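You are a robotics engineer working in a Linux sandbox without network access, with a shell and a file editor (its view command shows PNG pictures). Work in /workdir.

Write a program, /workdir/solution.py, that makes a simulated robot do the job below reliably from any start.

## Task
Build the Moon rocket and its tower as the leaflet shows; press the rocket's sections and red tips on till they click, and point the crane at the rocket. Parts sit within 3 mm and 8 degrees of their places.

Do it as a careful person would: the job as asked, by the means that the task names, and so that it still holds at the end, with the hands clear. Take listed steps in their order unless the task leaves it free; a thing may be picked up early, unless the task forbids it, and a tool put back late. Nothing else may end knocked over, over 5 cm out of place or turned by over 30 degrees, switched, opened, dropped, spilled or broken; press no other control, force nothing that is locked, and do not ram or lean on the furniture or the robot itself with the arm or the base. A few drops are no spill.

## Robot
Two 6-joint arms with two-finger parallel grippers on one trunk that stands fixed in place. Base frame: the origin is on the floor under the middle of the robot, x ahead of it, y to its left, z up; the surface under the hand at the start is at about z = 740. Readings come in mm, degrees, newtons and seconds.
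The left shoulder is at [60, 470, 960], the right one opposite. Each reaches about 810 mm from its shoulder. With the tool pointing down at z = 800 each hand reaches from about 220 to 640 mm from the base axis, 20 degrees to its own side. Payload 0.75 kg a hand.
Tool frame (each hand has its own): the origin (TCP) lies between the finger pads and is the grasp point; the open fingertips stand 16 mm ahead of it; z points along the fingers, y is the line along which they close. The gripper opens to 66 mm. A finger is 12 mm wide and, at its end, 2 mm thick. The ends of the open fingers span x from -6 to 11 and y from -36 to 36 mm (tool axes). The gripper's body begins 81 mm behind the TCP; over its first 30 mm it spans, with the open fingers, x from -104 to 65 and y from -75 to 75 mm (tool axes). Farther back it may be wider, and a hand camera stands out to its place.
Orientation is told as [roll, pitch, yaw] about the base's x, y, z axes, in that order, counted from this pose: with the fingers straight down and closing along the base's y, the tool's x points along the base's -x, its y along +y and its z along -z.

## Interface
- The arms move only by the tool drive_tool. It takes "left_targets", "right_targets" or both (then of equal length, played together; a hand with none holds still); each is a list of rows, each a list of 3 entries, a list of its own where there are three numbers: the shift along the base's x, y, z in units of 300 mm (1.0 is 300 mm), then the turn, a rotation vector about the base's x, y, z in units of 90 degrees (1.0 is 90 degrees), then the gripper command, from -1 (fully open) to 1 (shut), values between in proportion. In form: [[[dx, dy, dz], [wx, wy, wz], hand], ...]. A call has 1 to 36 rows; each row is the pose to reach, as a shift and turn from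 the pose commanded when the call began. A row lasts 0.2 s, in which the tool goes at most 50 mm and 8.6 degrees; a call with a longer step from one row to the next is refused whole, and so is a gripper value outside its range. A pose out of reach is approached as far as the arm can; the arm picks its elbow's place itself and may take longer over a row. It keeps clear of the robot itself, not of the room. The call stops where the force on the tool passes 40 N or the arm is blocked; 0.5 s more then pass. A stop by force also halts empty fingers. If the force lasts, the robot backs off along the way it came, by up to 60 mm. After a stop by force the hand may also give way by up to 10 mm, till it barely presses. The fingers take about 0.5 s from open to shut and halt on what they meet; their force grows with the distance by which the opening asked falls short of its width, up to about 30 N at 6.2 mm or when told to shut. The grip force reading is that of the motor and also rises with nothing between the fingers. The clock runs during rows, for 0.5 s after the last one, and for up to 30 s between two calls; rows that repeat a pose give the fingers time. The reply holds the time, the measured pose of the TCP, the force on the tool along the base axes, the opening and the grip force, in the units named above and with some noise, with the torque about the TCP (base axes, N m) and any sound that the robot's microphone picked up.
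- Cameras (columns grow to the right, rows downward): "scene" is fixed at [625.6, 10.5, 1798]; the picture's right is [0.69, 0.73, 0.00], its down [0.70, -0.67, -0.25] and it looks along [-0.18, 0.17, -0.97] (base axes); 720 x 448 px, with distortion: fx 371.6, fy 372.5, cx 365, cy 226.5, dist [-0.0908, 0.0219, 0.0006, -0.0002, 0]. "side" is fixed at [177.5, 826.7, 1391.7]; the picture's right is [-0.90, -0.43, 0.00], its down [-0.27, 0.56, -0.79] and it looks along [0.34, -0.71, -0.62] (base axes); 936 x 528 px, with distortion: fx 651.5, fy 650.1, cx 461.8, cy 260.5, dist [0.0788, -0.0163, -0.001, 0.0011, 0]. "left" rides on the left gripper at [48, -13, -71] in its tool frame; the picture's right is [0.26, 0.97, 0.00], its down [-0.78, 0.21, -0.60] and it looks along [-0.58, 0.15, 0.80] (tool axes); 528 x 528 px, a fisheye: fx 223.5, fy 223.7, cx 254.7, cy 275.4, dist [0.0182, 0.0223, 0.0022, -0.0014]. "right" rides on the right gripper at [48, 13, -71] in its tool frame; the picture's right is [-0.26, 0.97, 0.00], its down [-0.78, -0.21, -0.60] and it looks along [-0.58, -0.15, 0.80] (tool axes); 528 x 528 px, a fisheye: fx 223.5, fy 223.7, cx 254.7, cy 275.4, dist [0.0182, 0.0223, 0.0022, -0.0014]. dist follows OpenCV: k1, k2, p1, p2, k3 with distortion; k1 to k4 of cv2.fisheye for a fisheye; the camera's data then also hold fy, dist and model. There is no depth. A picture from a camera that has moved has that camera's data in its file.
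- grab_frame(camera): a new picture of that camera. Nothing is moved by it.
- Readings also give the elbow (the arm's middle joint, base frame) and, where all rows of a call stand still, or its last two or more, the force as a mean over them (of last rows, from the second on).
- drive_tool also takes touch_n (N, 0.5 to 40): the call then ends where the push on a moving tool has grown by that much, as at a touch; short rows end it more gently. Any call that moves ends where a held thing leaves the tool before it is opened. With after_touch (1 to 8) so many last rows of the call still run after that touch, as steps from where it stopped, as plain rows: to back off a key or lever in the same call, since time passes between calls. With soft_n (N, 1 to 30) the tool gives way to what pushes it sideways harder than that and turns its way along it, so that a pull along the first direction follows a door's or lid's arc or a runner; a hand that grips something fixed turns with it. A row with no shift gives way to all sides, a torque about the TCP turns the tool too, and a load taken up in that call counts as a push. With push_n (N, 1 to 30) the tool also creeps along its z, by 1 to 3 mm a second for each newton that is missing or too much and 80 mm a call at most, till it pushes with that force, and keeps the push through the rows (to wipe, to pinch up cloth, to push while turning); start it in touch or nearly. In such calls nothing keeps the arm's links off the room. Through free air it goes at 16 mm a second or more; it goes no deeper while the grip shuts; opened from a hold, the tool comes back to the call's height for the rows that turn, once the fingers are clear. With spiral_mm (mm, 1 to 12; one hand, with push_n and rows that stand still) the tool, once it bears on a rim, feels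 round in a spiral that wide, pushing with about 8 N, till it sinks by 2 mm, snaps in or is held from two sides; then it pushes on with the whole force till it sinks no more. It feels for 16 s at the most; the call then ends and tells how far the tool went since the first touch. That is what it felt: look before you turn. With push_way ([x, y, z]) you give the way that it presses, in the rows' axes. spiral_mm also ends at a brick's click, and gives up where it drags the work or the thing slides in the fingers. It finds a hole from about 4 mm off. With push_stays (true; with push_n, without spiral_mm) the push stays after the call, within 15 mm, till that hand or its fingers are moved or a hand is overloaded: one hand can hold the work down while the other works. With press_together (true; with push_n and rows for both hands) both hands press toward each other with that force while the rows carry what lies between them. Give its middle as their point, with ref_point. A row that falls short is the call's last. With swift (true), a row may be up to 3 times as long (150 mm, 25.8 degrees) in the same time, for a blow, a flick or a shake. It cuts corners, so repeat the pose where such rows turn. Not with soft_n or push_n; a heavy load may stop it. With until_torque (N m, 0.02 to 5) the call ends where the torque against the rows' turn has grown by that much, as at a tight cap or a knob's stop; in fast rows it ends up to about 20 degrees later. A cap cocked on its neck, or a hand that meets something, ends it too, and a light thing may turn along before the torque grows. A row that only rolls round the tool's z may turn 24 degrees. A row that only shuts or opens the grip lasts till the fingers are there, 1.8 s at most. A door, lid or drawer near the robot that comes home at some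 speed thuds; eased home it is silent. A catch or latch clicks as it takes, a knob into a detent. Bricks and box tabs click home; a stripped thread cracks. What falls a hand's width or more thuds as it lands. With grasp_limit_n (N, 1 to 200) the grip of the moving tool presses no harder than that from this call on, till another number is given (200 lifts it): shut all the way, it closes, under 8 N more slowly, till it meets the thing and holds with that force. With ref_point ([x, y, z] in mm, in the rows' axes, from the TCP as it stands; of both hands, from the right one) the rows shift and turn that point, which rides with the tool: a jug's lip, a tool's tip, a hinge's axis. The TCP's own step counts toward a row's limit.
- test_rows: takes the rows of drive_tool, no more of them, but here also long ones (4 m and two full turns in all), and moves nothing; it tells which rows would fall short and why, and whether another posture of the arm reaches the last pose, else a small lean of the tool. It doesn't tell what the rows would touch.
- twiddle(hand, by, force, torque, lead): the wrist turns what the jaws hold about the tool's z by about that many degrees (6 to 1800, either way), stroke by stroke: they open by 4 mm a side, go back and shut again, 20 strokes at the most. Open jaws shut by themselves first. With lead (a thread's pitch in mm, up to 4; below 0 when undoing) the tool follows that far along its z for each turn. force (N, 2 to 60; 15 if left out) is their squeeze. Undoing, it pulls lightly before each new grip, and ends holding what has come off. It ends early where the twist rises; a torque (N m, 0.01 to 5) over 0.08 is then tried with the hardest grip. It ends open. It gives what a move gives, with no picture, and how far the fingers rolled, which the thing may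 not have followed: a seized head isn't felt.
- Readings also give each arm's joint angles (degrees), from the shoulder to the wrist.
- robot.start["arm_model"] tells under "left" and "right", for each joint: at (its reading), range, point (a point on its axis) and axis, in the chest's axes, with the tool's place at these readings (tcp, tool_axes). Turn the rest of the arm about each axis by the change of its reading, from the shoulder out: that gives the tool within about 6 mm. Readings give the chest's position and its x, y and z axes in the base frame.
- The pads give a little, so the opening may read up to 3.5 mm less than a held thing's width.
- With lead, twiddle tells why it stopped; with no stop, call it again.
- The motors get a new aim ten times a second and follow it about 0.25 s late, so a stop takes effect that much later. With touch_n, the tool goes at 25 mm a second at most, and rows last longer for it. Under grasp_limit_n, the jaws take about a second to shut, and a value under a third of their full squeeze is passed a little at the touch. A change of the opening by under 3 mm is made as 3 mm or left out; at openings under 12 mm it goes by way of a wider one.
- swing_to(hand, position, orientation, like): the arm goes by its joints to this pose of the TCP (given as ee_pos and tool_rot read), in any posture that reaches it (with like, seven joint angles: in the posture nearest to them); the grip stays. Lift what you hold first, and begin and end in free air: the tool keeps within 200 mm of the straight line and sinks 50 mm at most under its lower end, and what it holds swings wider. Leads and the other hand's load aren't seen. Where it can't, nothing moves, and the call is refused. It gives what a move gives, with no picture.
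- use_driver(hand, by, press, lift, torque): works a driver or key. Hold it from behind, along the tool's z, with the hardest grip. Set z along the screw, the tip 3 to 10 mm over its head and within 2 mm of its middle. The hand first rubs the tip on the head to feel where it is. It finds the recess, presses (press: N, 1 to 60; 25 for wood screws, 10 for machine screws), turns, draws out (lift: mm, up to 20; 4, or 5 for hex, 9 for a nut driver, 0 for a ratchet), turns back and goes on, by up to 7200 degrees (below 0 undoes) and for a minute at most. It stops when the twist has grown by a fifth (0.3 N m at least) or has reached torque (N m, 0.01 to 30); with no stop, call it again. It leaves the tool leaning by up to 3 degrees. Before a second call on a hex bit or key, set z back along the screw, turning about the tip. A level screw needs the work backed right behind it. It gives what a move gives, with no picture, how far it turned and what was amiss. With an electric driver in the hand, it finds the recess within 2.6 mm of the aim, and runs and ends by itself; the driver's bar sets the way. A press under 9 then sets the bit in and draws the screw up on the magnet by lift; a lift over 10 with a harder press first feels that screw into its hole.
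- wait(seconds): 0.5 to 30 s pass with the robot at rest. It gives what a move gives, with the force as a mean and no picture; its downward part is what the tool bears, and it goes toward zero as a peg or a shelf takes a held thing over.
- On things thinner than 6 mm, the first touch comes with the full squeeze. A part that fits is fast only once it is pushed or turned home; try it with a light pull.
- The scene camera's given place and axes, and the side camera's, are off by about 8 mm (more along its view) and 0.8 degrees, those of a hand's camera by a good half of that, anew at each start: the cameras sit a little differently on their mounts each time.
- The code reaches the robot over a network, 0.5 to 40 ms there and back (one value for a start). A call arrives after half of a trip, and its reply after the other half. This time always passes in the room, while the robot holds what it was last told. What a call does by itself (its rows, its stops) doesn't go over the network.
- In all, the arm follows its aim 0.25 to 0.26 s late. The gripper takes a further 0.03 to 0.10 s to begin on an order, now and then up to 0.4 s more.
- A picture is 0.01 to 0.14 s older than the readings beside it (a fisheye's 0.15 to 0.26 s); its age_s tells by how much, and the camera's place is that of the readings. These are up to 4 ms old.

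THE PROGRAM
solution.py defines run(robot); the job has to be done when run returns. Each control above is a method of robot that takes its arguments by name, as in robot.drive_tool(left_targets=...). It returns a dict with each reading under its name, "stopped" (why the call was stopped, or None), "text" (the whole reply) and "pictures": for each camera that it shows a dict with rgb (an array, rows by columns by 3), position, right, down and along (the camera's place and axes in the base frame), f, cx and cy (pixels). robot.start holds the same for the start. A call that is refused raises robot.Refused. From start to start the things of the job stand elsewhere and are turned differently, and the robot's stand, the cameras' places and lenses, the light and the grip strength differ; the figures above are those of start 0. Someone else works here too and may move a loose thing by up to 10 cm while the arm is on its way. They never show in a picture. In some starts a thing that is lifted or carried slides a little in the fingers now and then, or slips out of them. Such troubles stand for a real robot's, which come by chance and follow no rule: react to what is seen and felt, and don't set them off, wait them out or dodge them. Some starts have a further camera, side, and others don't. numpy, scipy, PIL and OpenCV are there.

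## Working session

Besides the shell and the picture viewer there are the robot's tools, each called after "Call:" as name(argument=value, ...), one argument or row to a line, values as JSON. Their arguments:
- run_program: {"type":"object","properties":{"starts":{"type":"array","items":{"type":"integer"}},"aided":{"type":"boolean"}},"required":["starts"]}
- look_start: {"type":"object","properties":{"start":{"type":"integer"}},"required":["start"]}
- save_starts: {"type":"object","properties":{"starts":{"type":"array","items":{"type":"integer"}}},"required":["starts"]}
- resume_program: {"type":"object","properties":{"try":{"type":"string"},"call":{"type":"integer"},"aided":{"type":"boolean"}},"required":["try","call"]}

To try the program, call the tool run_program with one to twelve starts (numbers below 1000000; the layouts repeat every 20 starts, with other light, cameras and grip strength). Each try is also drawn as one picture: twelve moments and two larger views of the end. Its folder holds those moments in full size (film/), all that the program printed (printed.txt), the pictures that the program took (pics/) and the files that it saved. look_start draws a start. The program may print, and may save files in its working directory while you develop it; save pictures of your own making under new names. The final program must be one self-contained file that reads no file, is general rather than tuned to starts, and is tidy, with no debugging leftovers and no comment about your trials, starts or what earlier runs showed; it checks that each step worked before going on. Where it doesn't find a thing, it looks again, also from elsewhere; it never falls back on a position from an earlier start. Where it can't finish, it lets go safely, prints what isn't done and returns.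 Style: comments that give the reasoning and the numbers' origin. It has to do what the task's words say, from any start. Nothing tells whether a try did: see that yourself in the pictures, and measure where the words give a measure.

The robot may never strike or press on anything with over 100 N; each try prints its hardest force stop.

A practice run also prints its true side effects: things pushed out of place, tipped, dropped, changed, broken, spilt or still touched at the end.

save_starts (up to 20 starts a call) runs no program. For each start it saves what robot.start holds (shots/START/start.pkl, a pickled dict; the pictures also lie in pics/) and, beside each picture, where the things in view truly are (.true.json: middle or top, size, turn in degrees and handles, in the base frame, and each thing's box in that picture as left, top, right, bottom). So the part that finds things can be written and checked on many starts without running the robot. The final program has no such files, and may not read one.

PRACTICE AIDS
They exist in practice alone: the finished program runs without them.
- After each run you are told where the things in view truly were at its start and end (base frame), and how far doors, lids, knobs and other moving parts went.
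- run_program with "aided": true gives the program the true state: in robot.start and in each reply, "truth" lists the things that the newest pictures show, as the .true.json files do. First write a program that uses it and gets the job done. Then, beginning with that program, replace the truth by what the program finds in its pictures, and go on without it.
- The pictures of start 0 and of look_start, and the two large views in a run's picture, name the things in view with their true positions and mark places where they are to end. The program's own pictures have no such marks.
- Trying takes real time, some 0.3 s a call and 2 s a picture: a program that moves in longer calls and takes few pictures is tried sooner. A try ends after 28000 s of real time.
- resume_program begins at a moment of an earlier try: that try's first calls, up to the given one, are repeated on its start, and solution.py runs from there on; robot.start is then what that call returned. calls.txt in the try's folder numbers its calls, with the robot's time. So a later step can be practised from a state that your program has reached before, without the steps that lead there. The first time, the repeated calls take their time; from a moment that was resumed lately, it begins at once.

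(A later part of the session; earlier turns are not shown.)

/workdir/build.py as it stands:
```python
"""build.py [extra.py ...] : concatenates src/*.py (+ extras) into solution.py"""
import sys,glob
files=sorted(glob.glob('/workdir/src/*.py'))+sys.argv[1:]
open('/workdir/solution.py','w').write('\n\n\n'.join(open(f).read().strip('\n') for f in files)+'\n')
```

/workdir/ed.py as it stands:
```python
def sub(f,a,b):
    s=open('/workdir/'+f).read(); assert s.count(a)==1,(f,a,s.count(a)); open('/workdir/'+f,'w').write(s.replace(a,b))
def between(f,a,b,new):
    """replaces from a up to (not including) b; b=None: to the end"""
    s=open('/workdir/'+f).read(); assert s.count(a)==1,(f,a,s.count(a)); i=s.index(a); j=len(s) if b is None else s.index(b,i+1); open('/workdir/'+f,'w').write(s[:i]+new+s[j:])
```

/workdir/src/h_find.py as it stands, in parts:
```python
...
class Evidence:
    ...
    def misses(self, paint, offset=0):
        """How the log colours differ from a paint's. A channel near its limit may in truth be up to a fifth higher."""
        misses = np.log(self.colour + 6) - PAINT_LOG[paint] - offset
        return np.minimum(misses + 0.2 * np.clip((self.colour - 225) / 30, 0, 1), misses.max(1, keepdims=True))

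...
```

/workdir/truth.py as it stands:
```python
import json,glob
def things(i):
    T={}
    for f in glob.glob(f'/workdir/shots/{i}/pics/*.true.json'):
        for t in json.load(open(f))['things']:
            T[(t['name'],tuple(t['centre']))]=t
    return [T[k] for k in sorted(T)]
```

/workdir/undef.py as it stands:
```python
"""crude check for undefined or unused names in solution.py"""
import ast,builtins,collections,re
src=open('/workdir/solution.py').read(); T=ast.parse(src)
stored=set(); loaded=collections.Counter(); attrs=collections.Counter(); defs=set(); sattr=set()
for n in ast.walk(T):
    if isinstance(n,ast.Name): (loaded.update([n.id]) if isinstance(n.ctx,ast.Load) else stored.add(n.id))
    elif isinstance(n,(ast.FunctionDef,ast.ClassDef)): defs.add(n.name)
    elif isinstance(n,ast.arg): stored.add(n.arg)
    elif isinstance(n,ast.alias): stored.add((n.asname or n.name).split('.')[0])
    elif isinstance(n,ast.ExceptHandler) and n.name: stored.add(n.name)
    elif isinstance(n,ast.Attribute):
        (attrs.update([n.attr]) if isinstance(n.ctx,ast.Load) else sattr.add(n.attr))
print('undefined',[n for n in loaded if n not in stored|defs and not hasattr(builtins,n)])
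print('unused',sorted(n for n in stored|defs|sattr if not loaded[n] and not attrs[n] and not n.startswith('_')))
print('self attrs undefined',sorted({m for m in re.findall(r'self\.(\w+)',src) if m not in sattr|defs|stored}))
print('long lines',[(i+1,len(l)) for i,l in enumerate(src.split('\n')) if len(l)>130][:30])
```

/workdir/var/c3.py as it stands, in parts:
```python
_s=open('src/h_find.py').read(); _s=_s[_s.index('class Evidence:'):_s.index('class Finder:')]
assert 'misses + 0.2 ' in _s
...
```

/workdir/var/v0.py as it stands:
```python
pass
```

View /workdir/v/a.png

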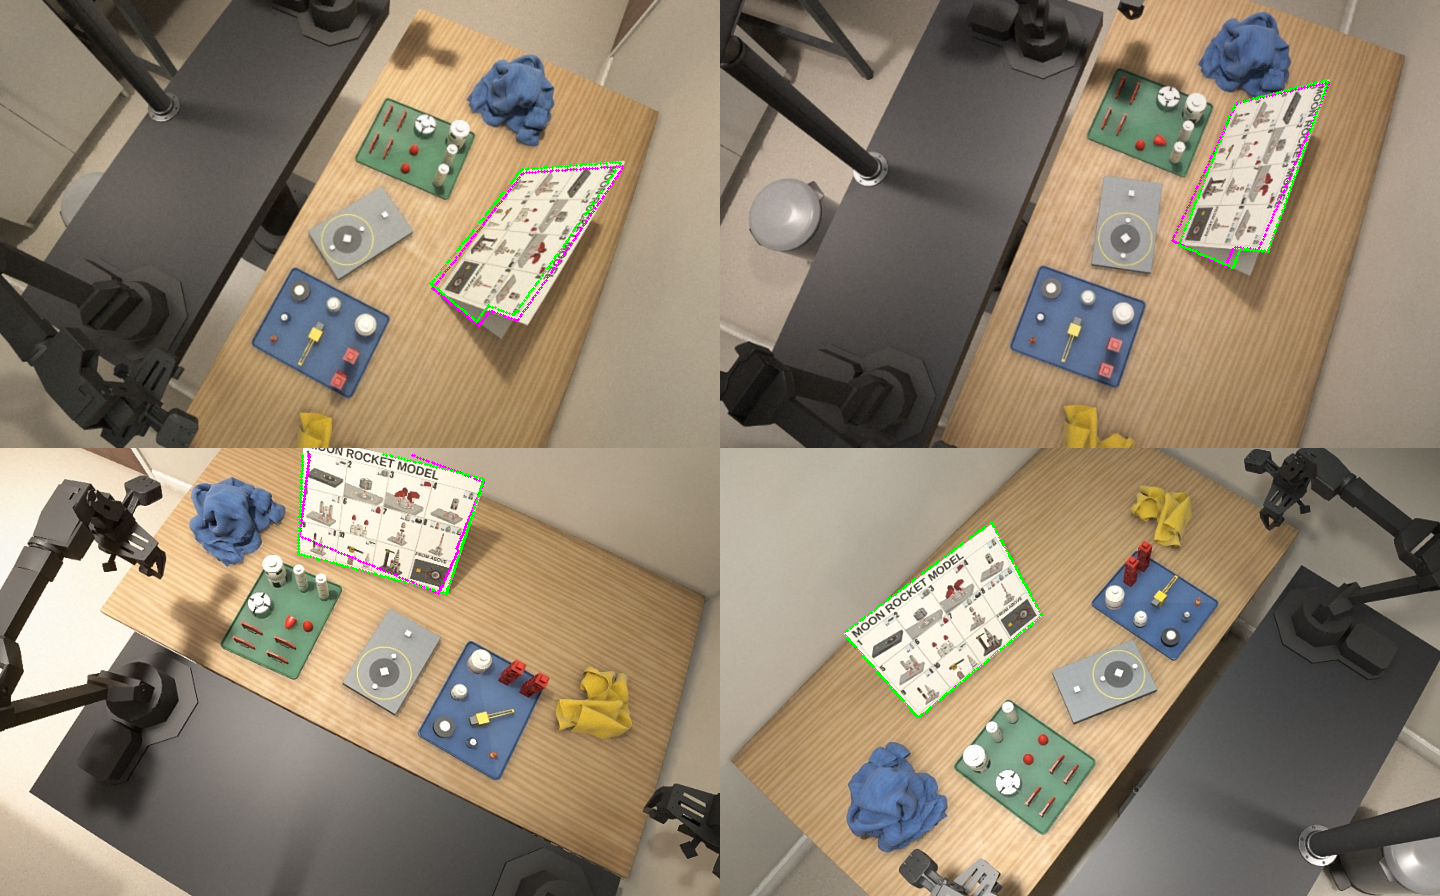

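```bash
cd /workdir && export OMP_NUM_THREADS=1 && python - <<'E'
from ed import sub
f='src/h_find.py'
sub(f,"may in truth be up to a fifth higher.","may in truth be up to 40 % higher.")
sub(f,"misses + 0.2 * np.clip((self.colour - 225) / 30, 0, 1)","misses + np.clip((self.colour - 225) / 30, 0, 1) / 3")
E
sed -i "s/^HARD=.*/HARD=['capsule','escape','second','third','first','booster','ring','tail','crane','tip','tower','fin']/" cb.py
(python fb.py var/v0.py capsule,escape,second,third,first,booster > fba.txt & python fb.py var/v0.py ring,tail,tip,tower,crane > fbb.txt; wait); cat fba.txt fbb.txt
```

```text
 capsule n45 sure 45, right 45, cpu 0.3
  escape n44 sure 44, right 44, cpu 0.9
  second n45 sure 45, right 45, cpu 1.3
   third n45 sure 45, right 45, cpu 0.5
   first n45 sure 45, right 45, cpu 1.4
 booster n45 sure 44, right 44, cpu 0.5 93:0.69/60
    ring n45 sure 45, right 45, cpu 0.2
    tail n45 sure 45, right 45, cpu 1.4
     tip n45 sure 45, right 45, cpu 0.2
   tower n45 sure 45, right 45, cpu 0.8
   crane n45 sure 45, right 45, cpu 1.3
```

```bash
cd /workdir && export OMP_NUM_THREADS=1 && python build.py && python undef.py && cp -r src old/src_052 && A="051_start130018 051_start61207 048_start7712 048_start2310 048_start33316 048_start20015 035_start73 035_start74 036_start76 036_start77 036_start78 037_start81 037_start82 037_start85 037_start87 038_start83 038_start90 038_start91" && B="041_start93 041_start94 041_start96 041_start98 047_start99 047_start100 047_start101 047_start105 051_start140019 051_start77704 039_start107 039_start108 039_start103 048_start1009 048_start12314 048_start45617 048_start4511 048_start9913" && (nohup python rs.py $A > rs_a.txt 2>&1 &) ; (nohup python rs.py $B > rs_b.txt 2>&1 &) ; sleep 570; cat rs_a.txt rs_b.txt | cut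 -c1-220
```

```text
undefined []
unused []
self attrs undefined []
long lines []
051_start130018 p 0.75/0.88 g 0.50/0.62 b 0.51/0.54 off [ 2.6 -1.5] cpu 67 
    fir70 sec73 tai86 tow91 tow91 boo87 rin94 thi85 cra92 tip97 tip97 fin92 fin93 fin88 fin90 cap88 esc81 boo75  
051_start61207 p 0.78/0.86 g 0.52/0.61 b 0.39/0.49 off [-1.3  0.9] cpu 88 
    fir69 sec56 tai77 tow78 tow79 boo87 boo74 rin90 thi79 cra85 tip97 fin92 fin88 fin88 fin90 cap80 esc78 tip91L  
048_start7712 p 0.83/0.92 g 0.49/0.55 b 0.45/0.47 off [3.6 1.1] cpu 75 
    fir71 sec68 tai73 tow75 tow74 boo87 boo87 rin91 thi73 cra78 tip97 fin89 fin90 fin87 fin91 cap82 tip89L MISSING [] [(np.float64(0.51), 'escape')]
048_start2310 p 0.81/0.93 g 0.43/0.46 b 0.40/0.43 off [-7.   0.3] cpu 62 
    fir75 sec68 tai86 tow89 tow85 boo82 boo78 rin88 thi84 cra94 tip97 fin93 fin95 fin86 fin90 cap88 esc81 tip95L  
048_start33316 p 0.64/0.85 g 0.57/0.61 b 0.42/0.54 off [1.6 0.5] cpu 92 
    fir57 tai80 tow70 tow74 boo90 boo71 rin83 thi73 cra83 tip97 fin90 fin84 fin82 fin89 cap81 esc73 sec59 tip88L  
048_start20015 p 0.74/0.87 g 0.42/0.48 b 0.48/0.66 off [-1.4 -0.5] cpu 67 
    fir58 sec74 tai71 tow86 tow83 boo82 boo76 rin92 thi84 cra88 tip95 fin88 fin88 fin82 fin91 cap84 esc85 tip94L  
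035_start73 p 0.85/0.92 g 0.45/0.68 b 0.56/0.64 off [ 0.7 -4. ] cpu 55 
    fir59 sec81 tai89 tow88 tow84 boo80 boo79 rin93 thi85 cra94 tip97 fin93 fin93 fin92 fin91 cap88 esc81 tip93L  
041_start93 p 0.77/0.88 g 0.64/0.66 b 0.36/0.47 off [-6.9 -5.3] cpu 88 
    fir55 sec65 tai81 tow75 tow82 rin87 thi82 cra83 tip96 fin85 fin90 fin82 fin88 cap84 esc76 boo65 tip92L MISSING [] [(np.float64(0.64), 'booster')]
041_start94 p 0.83/0.93 g 0.44/0.58 b 0.45/0.45 off [ 5.4 -3.7] cpu 74 
    fir82 sec63 tai86 tow79 tow77 boo85 boo88 rin88 thi82 cra87 tip97 fin92 fin95 fin91 fin91 cap86 esc76 tip93L  
041_start96 p 0.86/0.92 g 0.59/0.64 b 0.39/0.49 off [ 3.1 -0.5] cpu 102 
    sec60 tai70 tow78 tow77 boo83 boo73 rin91 thi81 cra89 tip96 fin91 fin90 fin92 cap82 esc75 fir65 tip93L fin89  [(np.float64(0.6), 'fin'), (np.float64(0.59), 'fin')]
041_start98 p 0.79/0.91 g 0.49/0.53 b 0.43/0.52 off [1.4 0.5] cpu 72 
    fir64 sec74 tai79 tow82 tow79 boo90 rin90 thi81 cra91 tip97 tip97 fin92 fin92 fin85 fin92 cap81 esc75 boo79  
047_start99 p 0.85/0.92 g 0.70/0.80 b 0.38/0.47 off [ 6.3 -0.4] cpu 75 
    fir67 sec71 tai84 tow77 tow76 boo82 boo83 rin85 thi81 cra90 tip97 fin92 fin93 fin89 fin94 cap86 esc73 tip96L  
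047_start100 p 0.79/0.92 g 0.58/0.60 b 0.45/0.53 off [ 4.2 -1.8] cpu 56 
    fir74 sec76 tai79 tow90 tow85 boo87 boo78 rin91 thi84 cra94 tip97 tip97 fin92 fin90 fin84 fin92 cap90 esc81  
047_start101 p 0.79/0.92 g 0.49/0.56 b 0.44/0.56 off [2.8 0.1] cpu 63 
    fir62 sec80 tai81 tow89 tow87 boo77 boo74 rin91 thi85 cra90 tip97 fin93 fin92 fin91 fin86 cap90 esc73 tip95L  
```

```bash
cd /workdir; pgrep -f rs.py; cat rs_a.txt | cut -c1-220; echo; cat rs_b.txt | cut -c1-220
```

```text
051_start130018 p 0.75/0.88 g 0.50/0.62 b 0.51/0.54 off [ 2.6 -1.5] cpu 67 
    fir70 sec73 tai86 tow91 tow91 boo87 rin94 thi85 cra92 tip97 tip97 fin92 fin93 fin88 fin90 cap88 esc81 boo75  
051_start61207 p 0.78/0.86 g 0.52/0.61 b 0.39/0.49 off [-1.3  0.9] cpu 88 
    fir69 sec56 tai77 tow78 tow79 boo87 boo74 rin90 thi79 cra85 tip97 fin92 fin88 fin88 fin90 cap80 esc78 tip91L  
048_start7712 p 0.83/0.92 g 0.49/0.55 b 0.45/0.47 off [3.6 1.1] cpu 75 
    fir71 sec68 tai73 tow75 tow74 boo87 boo87 rin91 thi73 cra78 tip97 fin89 fin90 fin87 fin91 cap82 tip89L MISSING [] [(np.float64(0.51), 'escape')]
048_start2310 p 0.81/0.93 g 0.43/0.46 b 0.40/0.43 off [-7.   0.3] cpu 62 
    fir75 sec68 tai86 tow89 tow85 boo82 boo78 rin88 thi84 cra94 tip97 fin93 fin95 fin86 fin90 cap88 esc81 tip95L  
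048_start33316 p 0.64/0.85 g 0.57/0.61 b 0.42/0.54 off [1.6 0.5] cpu 92 
    fir57 tai80 tow70 tow74 boo90 boo71 rin83 thi73 cra83 tip97 fin90 fin84 fin82 fin89 cap81 esc73 sec59 tip88L  
048_start20015 p 0.74/0.87 g 0.42/0.48 b 0.48/0.66 off [-1.4 -0.5] cpu 67 
    fir58 sec74 tai71 tow86 tow83 boo82 boo76 rin92 thi84 cra88 tip95 fin88 fin88 fin82 fin91 cap84 esc85 tip94L  
035_start73 p 0.85/0.92 g 0.45/0.68 b 0.56/0.64 off [ 0.7 -4. ] cpu 55 
    fir59 sec81 tai89 tow88 tow84 boo80 boo79 rin93 thi85 cra94 tip97 fin93 fin93 fin92 fin91 cap88 esc81 tip93L  
035_start74 p 0.84/0.94 g 0.47/0.62 b 0.47/0.57 off [ 1.3 -5.4] cpu 74 
    fir66 sec72 tai79 tow87 tow84 boo73 boo83 rin94 thi83 cra95 tip97 fin94 fin90 fin89 cap91 esc79 tip91L fin92  
036_start76 p 0.72/0.89 g 0.69/0.70 b 0.36/0.44 off [ 2.3 -1.5] cpu 69 
    fir65 sec70 tai87 tow84 tow82 boo89 rin90 thi80 cra90 tip97 fin92 fin94 fin89 fin89 cap84 esc81 boo78 tip92L  
036_start77 p 0.82/0.93 g 0.48/0.63 b 0.36/0.43 off [-3.7  2. ] cpu 54 
    fir72 sec82 tai83 tow90 tow91 boo88 boo90 rin87 thi87 cra93 tip97 fin91 fin92 fin94 fin89 cap87 esc81 tip88L  
036_start78 p 0.77/0.91 g 0.54/0.57 b 0.39/0.53 off [-1.5  0.1] cpu 58 
    fir61 sec71 tai82 tow85 tow88 boo90 boo77 rin85 thi81 cra93 tip97 tip97 fin92 fin92 fin86 fin92 cap88 esc80  
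037_start81 p 0.82/0.95 g 0.47/0.50 b 0.52/0.68 off [1.6 1.1] cpu 72 
    fir68 sec79 tai80 tow91 tow87 boo81 boo79 rin91 thi86 cra87 tip97 fin93 fin92 fin92 fin87 cap90 esc77 tip94L  
037_start82 p 0.88/0.96 g 0.55/0.63 b 0.48/0.50 off [ 3.9 -0.8] cpu 61 
    fir69 sec73 tai82 tow80 tow80 boo88 boo85 rin89 thi82 cra85 tip97 fin96 fin92 fin92 fin89 cap84 esc74 tip94L  
037_start85 p 0.93/0.95 g 0.41/0.48 b 0.56/0.64 off [-5.2  3.2] cpu 59 
    fir58 sec76 tai86 tow89 tow89 boo91 boo81 rin96 thi86 cra96 tip97 tip97 fin95 fin90 fin90 fin91 cap84 esc85  
037_start87 p 0.72/0.83 g 0.61/0.73 b 0.44/0.51 off [-1.2 -0.6] cpu 80 
    fir70 sec56 tai79 tow91 tow86 boo91 boo77 rin94 thi79 cra92 tip97 fin91 fin88 fin94 fin89 cap88 esc80 tip95L  
038_start83 p 0.90/0.94 g 0.62/0.64 b 0.66/0.78 off [-3.6 -2.1] cpu 72 
    fir72 sec83 tai75 tow89 tow85 boo80 boo82 rin94 thi86 cra91 tip97 fin92 fin89 fin87 fin94 cap88 esc78 tip88L  
038_start90 p 0.83/0.94 g 0.49/0.56 b 0.46/0.56 off [-5.3 -2. ] cpu 72 
    fir70 sec71 tai83 tow81 tow83 boo84 boo81 rin85 thi83 cra88 tip97 fin95 fin90 fin90 fin91 cap88 esc72 tip95L  
038_start91 p 0.82/0.92 g 0.55/0.61 b 0.50/0.56 off [-3.3 -3.4] cpu 74 
    fir70 sec62 tai83 tow86 tow90 boo84 boo85 rin94 thi84 cra94 tip97 fin92 fin91 fin89 fin86 cap86 esc78 tip94L  

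041_start93 p 0.77/0.88 g 0.64/0.66 b 0.36/0.47 off [-6.9 -5.3] cpu 88 
    fir55 sec65 tai81 tow75 tow82 rin87 thi82 cra83 tip96 fin85 fin90 fin82 fin88 cap84 esc76 boo65 tip92L MISSING [] [(np.float64(0.64), 'booster')]
041_start94 p 0.83/0.93 g 0.44/0.58 b 0.45/0.45 off [ 5.4 -3.7] cpu 74 
    fir82 sec63 tai86 tow79 tow77 boo85 boo88 rin88 thi82 cra87 tip97 fin92 fin95 fin91 fin91 cap86 esc76 tip93L  
041_start96 p 0.86/0.92 g 0.59/0.64 b 0.39/0.49 off [ 3.1 -0.5] cpu 102 
    sec60 tai70 tow78 tow77 boo83 boo73 rin91 thi81 cra89 tip96 fin91 fin90 fin92 cap82 esc75 fir65 tip93L fin89  [(np.float64(0.6), 'fin'), (np.float64(0.59), 'fin')]
041_start98 p 0.79/0.91 g 0.49/0.53 b 0.43/0.52 off [1.4 0.5] cpu 72 
    fir64 sec74 tai79 tow82 tow79 boo90 rin90 thi81 cra91 tip97 tip97 fin92 fin92 fin85 fin92 cap81 esc75 boo79  
047_start99 p 0.85/0.92 g 0.70/0.80 b 0.38/0.47 off [ 6.3 -0.4] cpu 75 
    fir67 sec71 tai84 tow77 tow76 boo82 boo83 rin85 thi81 cra90 tip97 fin92 fin93 fin89 fin94 cap86 esc73 tip96L  
047_start100 p 0.79/0.92 g 0.58/0.60 b 0.45/0.53 off [ 4.2 -1.8] cpu 56 
    fir74 sec76 tai79 tow90 tow85 boo87 boo78 rin91 thi84 cra94 tip97 tip97 fin92 fin90 fin84 fin92 cap90 esc81  
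047_start101 p 0.79/0.92 g 0.49/0.56 b 0.44/0.56 off [2.8 0.1] cpu 63 
    fir62 sec80 tai81 tow89 tow87 boo77 boo74 rin91 thi85 cra90 tip97 fin93 fin92 fin91 fin86 cap90 esc73 tip95L  
047_start105 p 0.87/0.90 g 0.40/0.45 b 0.40/0.54 off [-0.8  2.7] cpu 61 
    fir71 sec63 tai83 tow88 tow91 boo91 rin93 thi85 cra92 tip97 tip97 fin92 fin92 fin90 fin86 cap88 esc78 boo93  
051_start140019 p 0.88/0.94 g 0.61/0.71 b 0.57/0.59 off [ 7.3 -2.8] cpu 59 
    fir60 sec82 tai82 tow87 tow88 boo82 boo75 rin85 thi85 cra95 tip97 fin92 fin92 fin85 fin94 cap91 esc84 tip90L  
051_start77704 p 0.90/0.94 g 0.42/0.48 b 0.48/0.53 off [-10.    2.3] cpu 58 
    fir82 sec71 tai85 tow75 tow84 boo86 boo80 rin88 thi82 cra85 tip96 fin93 fin87 fin92 fin91 cap81 esc73 tip95L  
039_start107 p 0.71/0.87 g 0.51/0.63 b 0.41/0.57 off [-4.5  1.7] cpu 75 
    fir59 sec66 tai74 tow85 tow80 boo91 boo72 rin89 thi89 cra93 tip96 fin89 fin87 fin91 fin83 cap86 esc77 tip87L  
039_start108 p 0.81/0.91 g 0.40/0.60 b 0.59/0.71 off [ 1.4 -4.1] cpu 69 
    fir55 sec82 tai79 tow90 tow85 boo74 rin92 thi84 cra94 tip96 fin90 fin91 fin82 fin88 cap87 esc83 boo73 tip91L  
039_start103 p 0.89/0.95 g 0.56/0.66 b 0.42/0.49 off [-0.8 -4.3] cpu 68 
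    fir70 sec71 tai72 tow80 tow88 boo79 boo85 rin94 thi85 cra87 tip97 fin91 fin90 fin91 fin94 cap88 esc83 tip88L  
048_start1009 p 0.84/0.92 g 0.49/0.60 b 0.50/0.58 off [ 3.9 -2.2] cpu 81 
    fir65 sec76 tai79 tow84 tow80 boo74 boo75 rin88 thi84 cra86 tip97 fin94 fin92 fin92 fin92 cap83 esc82 tip86L  
048_start12314 p 0.84/0.93 g 0.40/0.47 b 0.51/0.62 off [ 6.7 -4.3] cpu 78 
    fir60 sec75 tai81 tow91 tow91 boo80 boo79 rin92 thi84 cra94 tip97 fin89 fin89 fin92 fin90 cap90 esc78 tip93L  
048_start45617 p 0.80/0.91 g 0.46/0.58 b 0.49/0.58 off [-0.1  0.5] cpu 73 
    fir69 sec80 tai70 tow85 tow88 boo90 boo84 rin83 thi87 cra92 tip97 fin92 fin88 fin91 fin82 cap89 esc76 tip92L  
048_start4511 p 0.76/0.89 g 0.47/0.51 b 0.47/0.52 off [-1.  -1.8] cpu 80 
    fir72 sec70 tai83 tow80 tow77 boo89 boo83 rin84 thi83 cra90 tip97 fin95 fin92 fin90 fin88 cap82 esc76 tip94L  
048_start9913 p 0.87/0.93 g 0.56/0.74 b 0.57/0.69 off [-1.  -5.5] cpu 77 
    fir71 sec83 tai87 tow90 tow87 boo78 boo80 rin92 thi85 cra92 tip97 fin93 fin95 fin91 fin90 cap87 esc79 tip94L  
```

```bash
cd /workdir; python build.py; python undef.py; grep -nE "open\(|log\.txt|truth|pickle|imwrite" solution.py | head; wc -l solution.py; md5sum solution.py
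```

```text
undefined []
unused []
self attrs undefined []
long lines []
1411:        """How the log colours differ from a paint's. A channel near its limit may in truth be up to 40 % higher."""
2476 solution.py
86beed61d715e14926f4ce5341c19c48  solution.py
```

Call:
run_program(
  starts=[310018,320003,330006,340011,350012,360015],
)

```text
start 310018: the program ran to its end; ended at 1081 s after 602 calls; force stops 0; side effects: none; picture: runs/054_start310018/film.png
truly, at the start (base frame, mm): launch pad middle [411.0, 55.0, 758.0], turned -167.0 degrees; tail section middle [435.0, 402.0, 765.0], turned -97.0 degrees; red tail fin middle [326.0, 404.0, 761.0], turned -97.0 degrees; red tail fin middle [315.0, 309.0, 761.0], turned -97.0 degrees; red tail fin middle [368.0, 399.0, 761.0], turned -97.0 degrees; red tail fin middle [357.0, 304.0, 761.0], turned -97.0 degrees; strap-on booster middle [521.0, 317.0, 797.0], turned -97.0 degrees; tower section middle [535.0, -230.0, 800.0], turned -90.0 degrees; strap-on booster middle [514.0, 257.0, 797.0], turned -97.0 degrees; tower section middle [535.0, -290.0, 800.0], turned -90.0 degrees; yellow crane middle [435.0, -253.0, 759.0], turned -90.0 degrees; first stage middle [526.0, 392.0, 788.0], turned -97.0 degrees; black interstage ring middle [348.0, -153.0, 756.0], turned -90.0 degrees; second stage middle [532.0, -153.0, 776.0], turned -90.0 degrees; third stage middle [440.0, -145.0, 767.0], turned -90.0 degrees; silver capsule middle [348.0, -227.0, 761.0], turned -90.0 degrees
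truly, at the end (base frame, mm): launch pad middle [411.0, 55.0, 758.0], turned -167.0 degrees; tail section middle [372.0, 46.0, 783.0], turned -121.0 degrees; red tail fin middle [407.0, 24.0, 779.0], turned -32.0 degrees; red tail fin middle [351.0, 11.0, 779.0], turned -122.0 degrees; red tail fin middle [394.0, 81.0, 779.0], turned 58.0 degrees; red tail fin middle [337.0, 67.0, 779.0], turned 149.0 degrees; strap-on booster middle [416.0, 57.0, 815.0], turned -76.0 degrees; tower section middle [484.0, 72.0, 918.0], turned -75.0 degrees; strap-on booster middle [329.0, 36.0, 815.0], turned -62.0 degrees; tower section middle [484.0, 72.0, 818.0], turned -76.0 degrees; yellow crane middle [460.0, 67.0, 977.0], turned -165.0 degrees; first stage middle [372.0, 46.0, 840.0], turned -141.0 degrees; black interstage ring middle [372.0, 46.0, 889.0], turned -20.0 degrees; second stage middle [372.0, 46.0, 925.0], turned -6.0 degrees; third stage middle [372.0, 46.0, 972.0], turned 17.0 degrees; silver capsule middle [372.0, 46.0, 1004.0], turned 46.0 degrees
Trying again: the third isn't where it was.
Trying again: the tower sits too far askew in the fingers.
The rocket and its tower are built.

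start 320003: the program ran to its end; ended at 1066 s after 599 calls; force stops 0; side effects: none; picture: runs/054_start320003/film.png
truly, at the start (base frame, mm): launch pad middle [405.0, -68.0, 758.0], turned 90.0 degrees; tail section middle [389.0, 308.0, 765.0], turned -91.0 degrees; red tail fin middle [281.0, 300.0, 761.0], turned -91.0 degrees; red tail fin middle [279.0, 205.0, 761.0], turned -91.0 degrees; red tail fin middle [323.0, 299.0, 761.0], turned -91.0 degrees; red tail fin middle [321.0, 204.0, 761.0], turned -91.0 degrees; strap-on booster middle [483.0, 231.0, 797.0], turned -91.0 degrees; tower section middle [485.0, -330.0, 800.0], turned -90.0 degrees; strap-on booster middle [481.0, 171.0, 797.0], turned -91.0 degrees; tower section middle [485.0, -390.0, 800.0], turned -90.0 degrees; yellow crane middle [395.0, -389.0, 759.0], turned -80.0 degrees; first stage middle [481.0, 306.0, 788.0], turned -91.0 degrees; black interstage ring middle [298.0, -253.0, 756.0], turned -90.0 degrees; second stage middle [482.0, -253.0, 776.0], turned -90.0 degrees; third stage middle [390.0, -245.0, 767.0], turned -90.0 degrees; silver capsule middle [298.0, -327.0, 761.0], turned -90.0 degrees
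truly, at the end (base frame, mm): launch pad middle [405.0, -67.0, 758.0], turned 90.0 degrees; tail section middle [404.0, -27.0, 783.0], turned 135.0 degrees; red tail fin middle [434.0, 2.0, 779.0], turned 45.0 degrees; red tail fin middle [376.0, -56.0, 779.0], turned -135.0 degrees; red tail fin middle [376.0, 2.0, 779.0], turned 135.0 degrees; red tail fin middle [434.0, -56.0, 779.0], turned -45.0 degrees; strap-on booster middle [405.0, -71.0, 815.0], turned -130.0 degrees; tower section middle [405.0, -142.0, 918.0], turned -90.0 degrees; strap-on booster middle [405.0, 18.0, 815.0], turned -126.0 degrees; tower section middle [405.0, -141.0, 818.0], turned -179.0 degrees; yellow crane middle [405.0, -118.0, 977.0], turned 91.0 degrees; first stage middle [404.0, -27.0, 841.0], turned -88.0 degrees; black interstage ring middle [404.0, -27.0, 889.0], turned -166.0 degrees; second stage middle [404.0, -27.0, 925.0], turned -11.0 degrees; third stage middle [404.0, -27.0, 972.0], turned 148.0 degrees; silver capsule middle [404.0, -27.0, 1004.0], turned 131.0 degrees
The rocket and its tower are built.

start 330006: the program ran to its end; ended at 1013 s after 575 calls; force stops 0; side effects: none; picture: runs/054_start330006/film.png
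truly, at the start (base frame, mm): launch pad middle [427.0, 81.0, 758.0], turned 11.0 degrees; tail section middle [440.0, 395.0, 765.0], turned -90.0 degrees; red tail fin middle [332.0, 384.0, 761.0], turned -90.0 degrees; red tail fin middle [332.0, 289.0, 761.0], turned -90.0 degrees; red tail fin middle [374.0, 384.0, 761.0], turned -90.0 degrees; red tail fin middle [374.0, 289.0, 761.0], turned -90.0 degrees; strap-on booster middle [535.0, 320.0, 797.0], turned -90.0 degrees; tower section middle [535.0, -230.0, 800.0], turned -90.0 degrees; strap-on booster middle [535.0, 260.0, 797.0], turned -90.0 degrees; tower section middle [535.0, -290.0, 800.0], turned -90.0 degrees; yellow crane middle [442.0, -259.0, 759.0], turned -5.0 degrees; first stage middle [532.0, 395.0, 788.0], turned -90.0 degrees; black interstage ring middle [348.0, -153.0, 756.0], turned -90.0 degrees; second stage middle [532.0, -153.0, 776.0], turned -90.0 degrees; third stage middle [440.0, -145.0, 767.0], turned -90.0 degrees; silver capsule middle [348.0, -227.0, 761.0], turned -90.0 degrees
truly, at the end (base frame, mm): launch pad middle [427.0, 81.0, 758.0], turned 11.0 degrees; tail section middle [466.0, 89.0, 783.0], turned -124.0 degrees; red tail fin middle [443.0, 55.0, 779.0], turned -124.0 degrees; red tail fin middle [489.0, 123.0, 779.0], turned 57.0 degrees; red tail fin middle [432.0, 112.0, 779.0], turned 147.0 degrees; red tail fin middle [500.0, 67.0, 779.0], turned -33.0 degrees; strap-on booster middle [423.0, 80.0, 815.0], turned -56.0 degrees; tower section middle [354.0, 66.0, 818.0], turned -79.0 degrees; strap-on booster middle [509.0, 98.0, 815.0], turned -60.0 degrees; tower section middle [353.0, 66.0, 918.0], turned -79.0 degrees; yellow crane middle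 [378.0, 71.0, 977.0], turned 11.0 degrees; first stage middle [466.0, 89.0, 841.0], turned -130.0 degrees; black interstage ring middle [466.0, 89.0, 889.0], turned -47.0 degrees; second stage middle [466.0, 89.0, 925.0], turned -4.0 degrees; third stage middle [466.0, 89.0, 972.0], turned 27.0 degrees; silver capsule middle [466.0, 89.0, 1004.0], turned 60.0 degrees
The rocket and its tower are built.

start 340011: the program ran to its end; ended at 1076 s after 584 calls; force stops 0; side effects: none; picture: runs/054_start340011/film.png
truly, at the start (base frame, mm): launch pad middle [423.0, 83.0, 758.0], turned -16.0 degrees; tail section middle [440.0, 395.0, 765.0], turned -90.0 degrees; red tail fin middle [332.0, 384.0, 761.0], turned -90.0 degrees; red tail fin middle [332.0, 289.0, 761.0], turned -90.0 degrees; red tail fin middle [374.0, 384.0, 761.0], turned -90.0 degrees; red tail fin middle [374.0, 289.0, 761.0], turned -90.0 degrees; strap-on booster middle [535.0, 320.0, 797.0], turned -90.0 degrees; tower section middle [541.0, -232.0, 800.0], turned -86.0 degrees; strap-on booster middle [535.0, 260.0, 797.0], turned -90.0 degrees; tower section middle [545.0, -292.0, 800.0], turned -86.0 degrees; yellow crane middle [462.0, -242.0, 759.0], turned -86.0 degrees; first stage middle [532.0, 395.0, 788.0], turned -90.0 degrees; black interstage ring middle [348.0, -170.0, 756.0], turned -86.0 degrees; second stage middle [532.0, -156.0, 776.0], turned -86.0 degrees; third stage middle [440.0, -155.0, 767.0], turned -86.0 degrees; silver capsule middle [354.0, -243.0, 761.0], turned -86.0 degrees
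truly, at the end (base frame, mm): launch pad middle [423.0, 83.0, 758.0], turned -16.0 degrees; tail section middle [462.0, 72.0, 783.0], turned -61.0 degrees; red tail fin middle [482.0, 37.0, 779.0], turned -61.0 degrees; red tail fin middle [426.0, 52.0, 779.0], turned -151.0 degrees; red tail fin middle [442.0, 108.0, 779.0], turned 119.0 degrees; red tail fin middle [498.0, 92.0, 779.0], turned 29.0 degrees; strap-on booster middle [419.0, 84.0, 815.0], turned -90.0 degrees; tower section middle [351.0, 103.0, 918.0], turned -106.0 degrees; strap-on booster middle [505.0, 60.0, 815.0], turned -71.0 degrees; tower section middle [351.0, 104.0, 818.0], turned 74.0 degrees; yellow crane middle [375.0, 96.0, 977.0], turned -16.0 degrees; first stage middle [462.0, 72.0, 841.0], turned -111.0 degrees; black interstage ring middle [462.0, 72.0, 889.0], turned 21.0 degrees; second stage middle [462.0, 72.0, 925.0], turned 12.0 degrees; third stage middle [462.0, 72.0, 972.0], turned 20.0 degrees; silver capsule middle [462.0, 72.0, 1004.0], turned 60.0 degrees
The rocket and its tower are built.

start 350012: the program ran to its end; ended at 5046 s after 1709 calls; force stops 0; side effects: rk nose0 on the floor; picture: runs/054_start350012/film.png
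truly, at the start (base frame, mm): launch pad middle [410.0, 101.0, 758.0], turned -172.0 degrees; tail section middle [387.0, 457.0, 765.0], turned -87.0 degrees; red tail fin middle [280.0, 441.0, 761.0], turned -87.0 degrees; red tail fin middle [284.0, 346.0, 761.0], turned -87.0 degrees; red tail fin middle [322.0, 443.0, 761.0], turned -87.0 degrees; red tail fin middle [326.0, 348.0, 761.0], turned -87.0 degrees; strap-on booster middle [486.0, 387.0, 797.0], turned -87.0 degrees; tower section middle [485.0, -180.0, 800.0], turned -90.0 degrees; strap-on booster middle [488.0, 327.0, 797.0], turned -87.0 degrees; tower section middle [485.0, -240.0, 800.0], turned -90.0 degrees; yellow crane middle [385.0, -202.0, 759.0], turned -90.0 degrees; first stage middle [479.0, 461.0, 788.0], turned -87.0 degrees; black interstage ring middle [298.0, -103.0, 756.0], turned -90.0 degrees; second stage middle [482.0, -103.0, 776.0], turned -90.0 degrees; third stage middle [390.0, -95.0, 767.0], turned -90.0 degrees; silver capsule middle [298.0, -177.0, 761.0], turned -90.0 degrees
truly, at the end (base frame, mm): launch pad middle [410.0, 101.0, 758.0], turned -172.0 degrees; tail section middle [371.0, 96.0, 783.0], turned -126.0 degrees; red tail fin middle [394.0, 130.0, 779.0], turned 54.0 degrees; red tail fin middle [346.0, 63.0, 779.0], turned -127.0 degrees; red tail fin middle [338.0, 120.0, 779.0], turned 143.0 degrees; red tail fin middle [404.0, 72.0, 779.0], turned -36.0 degrees; strap-on booster middle [326.0, 90.0, 815.0], turned -74.0 degrees; tower section middle [485.0, -180.0, 800.0], turned -90.0 degrees; strap-on booster middle [414.0, 102.0, 815.0], turned -69.0 degrees; tower section middle [485.0, -240.0, 800.0], turned -89.0 degrees; yellow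 crane middle [385.0, -202.0, 759.0], turned -90.0 degrees; first stage middle [371.0, 96.0, 841.0], turned -174.0 degrees; black interstage ring middle [298.0, -103.0, 756.0], turned -90.0 degrees; second stage middle [482.0, -103.0, 776.0], turned -90.0 degrees; third stage middle [390.0, -95.0, 767.0], turned -90.0 degrees; silver capsule middle [298.0, -177.0, 761.0], turned -90.0 degrees
Trying again: the fin didn't find its seat.
Trying again: the tip faces another way.
Trying again: the red tip isn't in its place any more.
Trying again: the tip can't be brought to its place by either hand.
Trying again: the tip isn't where it was.
Trying again: the tip isn't where it was.
Trying again: the tip can't be brought to its place by either hand.
Trying again: the tip can't be brought to its place by either hand.
Trying again: the tip can't be brought to its place by either hand.
Trying again: the tip isn't where it was.
Trying again: the tip can't be brought to its place by either hand.
Trying again: the tip can't be brought to its place by either hand.
Trying again: the tip can't be brought to its place by either hand.
Trying again: the tip can't be brought to its place by either hand.
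Giving up: one step has failed too often.
Not done: red tip, black ring, second stage, third stage, capsule, escape tower, lower tower section, upper tower section, crane

start 360015: the program ran to its end; ended at 1112 s after 594 calls; force stops 0; side effects: none; picture: runs/054_start360015/film.png
truly, at the start (base frame, mm): launch pad middle [395.0, -44.0, 758.0], turned 22.0 degrees; tail section middle [432.0, 307.0, 765.0], turned -92.0 degrees; red tail fin middle [324.0, 300.0, 761.0], turned -92.0 degrees; red tail fin middle [320.0, 205.0, 761.0], turned -92.0 degrees; red tail fin middle [366.0, 298.0, 761.0], turned -92.0 degrees; red tail fin middle [362.0, 203.0, 761.0], turned -92.0 degrees; strap-on booster middle [524.0, 229.0, 797.0], turned -92.0 degrees; tower section middle [560.0, -309.0, 800.0], turned -80.0 degrees; strap-on booster middle [522.0, 169.0, 797.0], turned -92.0 degrees; tower section middle [571.0, -368.0, 800.0], turned -80.0 degrees; yellow crane middle [468.0, -324.0, 759.0], turned -154.0 degrees; first stage middle [524.0, 304.0, 788.0], turned -92.0 degrees; black interstage ring middle [362.0, -267.0, 756.0], turned -80.0 degrees; second stage middle [544.0, -234.0, 776.0], turned -80.0 degrees; third stage middle [452.0, -242.0, 767.0], turned -80.0 degrees; silver capsule middle [375.0, -339.0, 761.0], turned -80.0 degrees
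truly, at the end (base frame, mm): launch pad middle [395.0, -43.0, 758.0], turned 23.0 degrees; tail section middle [432.0, -28.0, 783.0], turned 157.0 degrees; red tail fin middle [470.0, -43.0, 779.0], turned -22.0 degrees; red tail fin middle [417.0, -66.0, 779.0], turned -112.0 degrees; red tail fin middle [394.0, -12.0, 779.0], turned 158.0 degrees; red tail fin middle [448.0, 10.0, 779.0], turned 68.0 degrees; strap-on booster middle [473.0, -11.0, 815.0], turned -178.0 degrees; tower section middle [326.0, -72.0, 818.0], turned -67.0 degrees; strap-on booster middle [391.0, -45.0, 815.0], turned -80.0 degrees; tower section middle [325.0, -72.0, 918.0], turned 22.0 degrees; yellow crane middle [348.0, -63.0, 977.0], turned 22.0 degrees; first stage middle [432.0, -28.0, 841.0], turned -90.0 degrees; black interstage ring middle [432.0, -28.0, 889.0], turned -127.0 degrees; second stage middle [432.0, -28.0, 925.0], turned -16.0 degrees; third stage middle [432.0, -28.0, 972.0], turned -112.0 degrees; silver capsule middle [432.0, -28.0, 1004.0], turned -151.0 degrees
The rocket and its tower are built.
```

```bash
cd /workdir; md5sum solution.py; ls runs | tail -8; ls runs/054_start350012 | head; ls runs/054_start350012/pics | wc -l
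```

```text
86beed61d715e14926f4ce5341c19c48  solution.py
051_start61207
051_start77704
054_start310018
054_start320003
054_start330006
054_start340011
054_start350012
054_start360015
calls.txt
film
film.png
pics
printed.txt
solution.py
1426
```

View /workdir/runs/054_start350012/film.png

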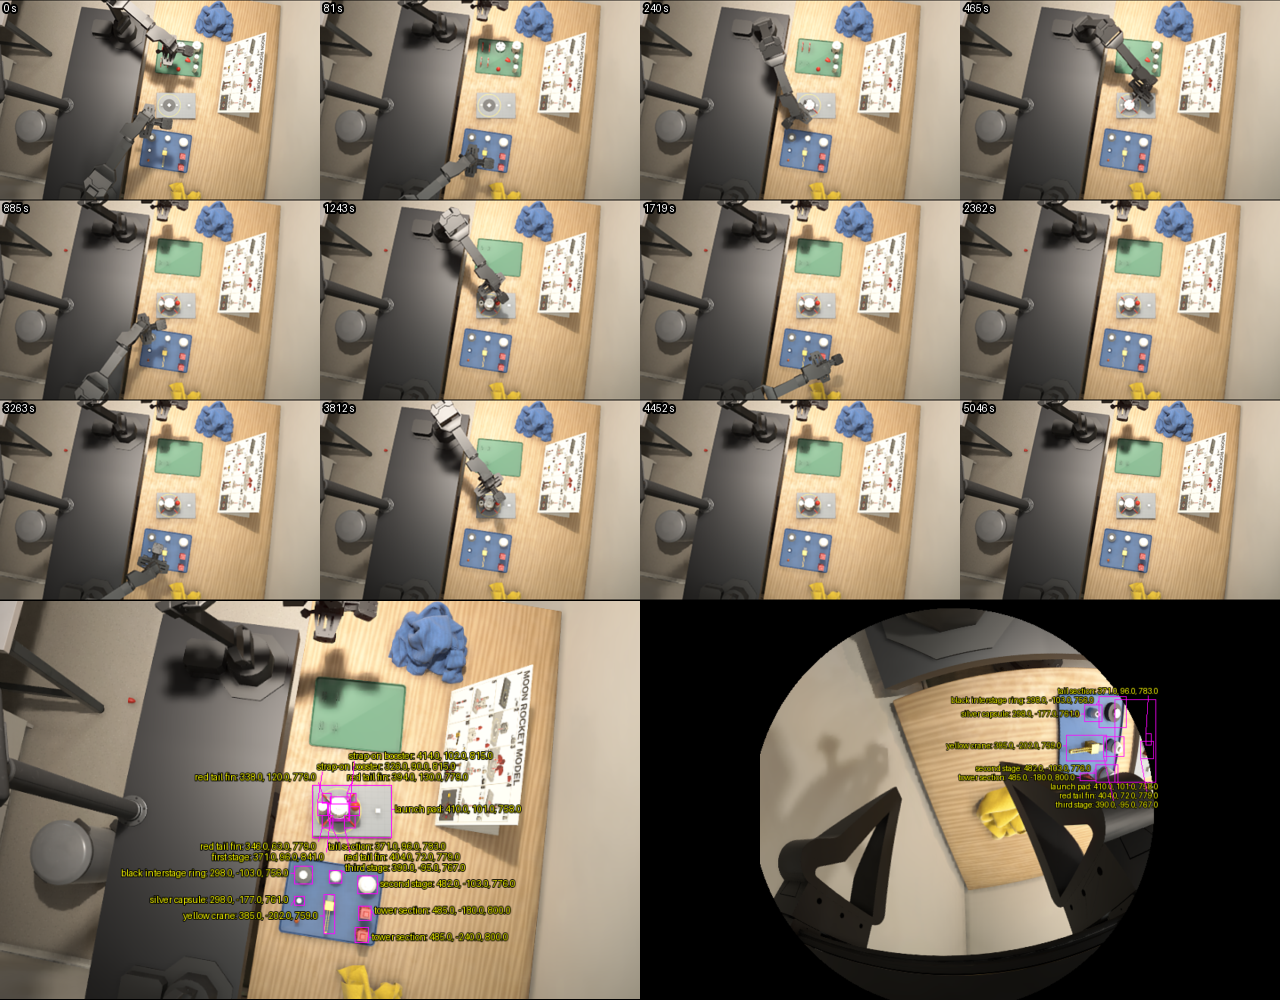

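```bash
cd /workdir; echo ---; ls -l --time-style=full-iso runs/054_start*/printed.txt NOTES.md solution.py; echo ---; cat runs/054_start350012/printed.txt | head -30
```

```text
---
-rw-r--r-- 1 agent agent   7150 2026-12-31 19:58:15.947069855 +0000 NOTES.md
-rw-r--r-- 1 agent agent    139 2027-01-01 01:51:24.795844291 +0000 runs/054_start310018/printed.txt
-rw-r--r-- 1 agent agent     36 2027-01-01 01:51:15.999843969 +0000 runs/054_start320003/printed.txt
-rw-r--r-- 1 agent agent     36 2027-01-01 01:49:59.183841162 +0000 runs/054_start330006/printed.txt
-rw-r--r-- 1 agent agent     36 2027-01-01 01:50:02.459841281 +0000 runs/054_start340011/printed.txt
-rw-r--r-- 1 agent agent    981 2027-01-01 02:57:51.059989986 +0000 runs/054_start350012/printed.txt
-rw-r--r-- 1 agent agent     36 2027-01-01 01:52:26.575846549 +0000 runs/054_start360015/printed.txt
-rw-r--r-- 1 agent agent 135475 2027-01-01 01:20:45.911777081 +0000 solution.py
---
Trying again: the fin didn't find its seat.
Trying again: the tip faces another way.
Trying again: the red tip isn't in its place any more.
Trying again: the tip can't be brought to its place by either hand.
Trying again: the tip isn't where it was.
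Trying again: the tip isn't where it was.
Trying again: the tip can't be brought to its place by either hand.
Trying again: the tip can't be brought to its place by either hand.
Trying again: the tip can't be brought to its place by either hand.
Trying again: the tip isn't where it was.
Trying again: the tip can't be brought to its place by either hand.
Trying again: the tip can't be brought to its place by either hand.
Trying again: the tip can't be brought to its place by either hand.
Trying again: the tip can't be brought to its place by either hand.
Giving up: one step has failed too often.
Not done: red tip, black ring, second stage, third stage, capsule, escape tower, lower tower section, upper tower section, crane
```

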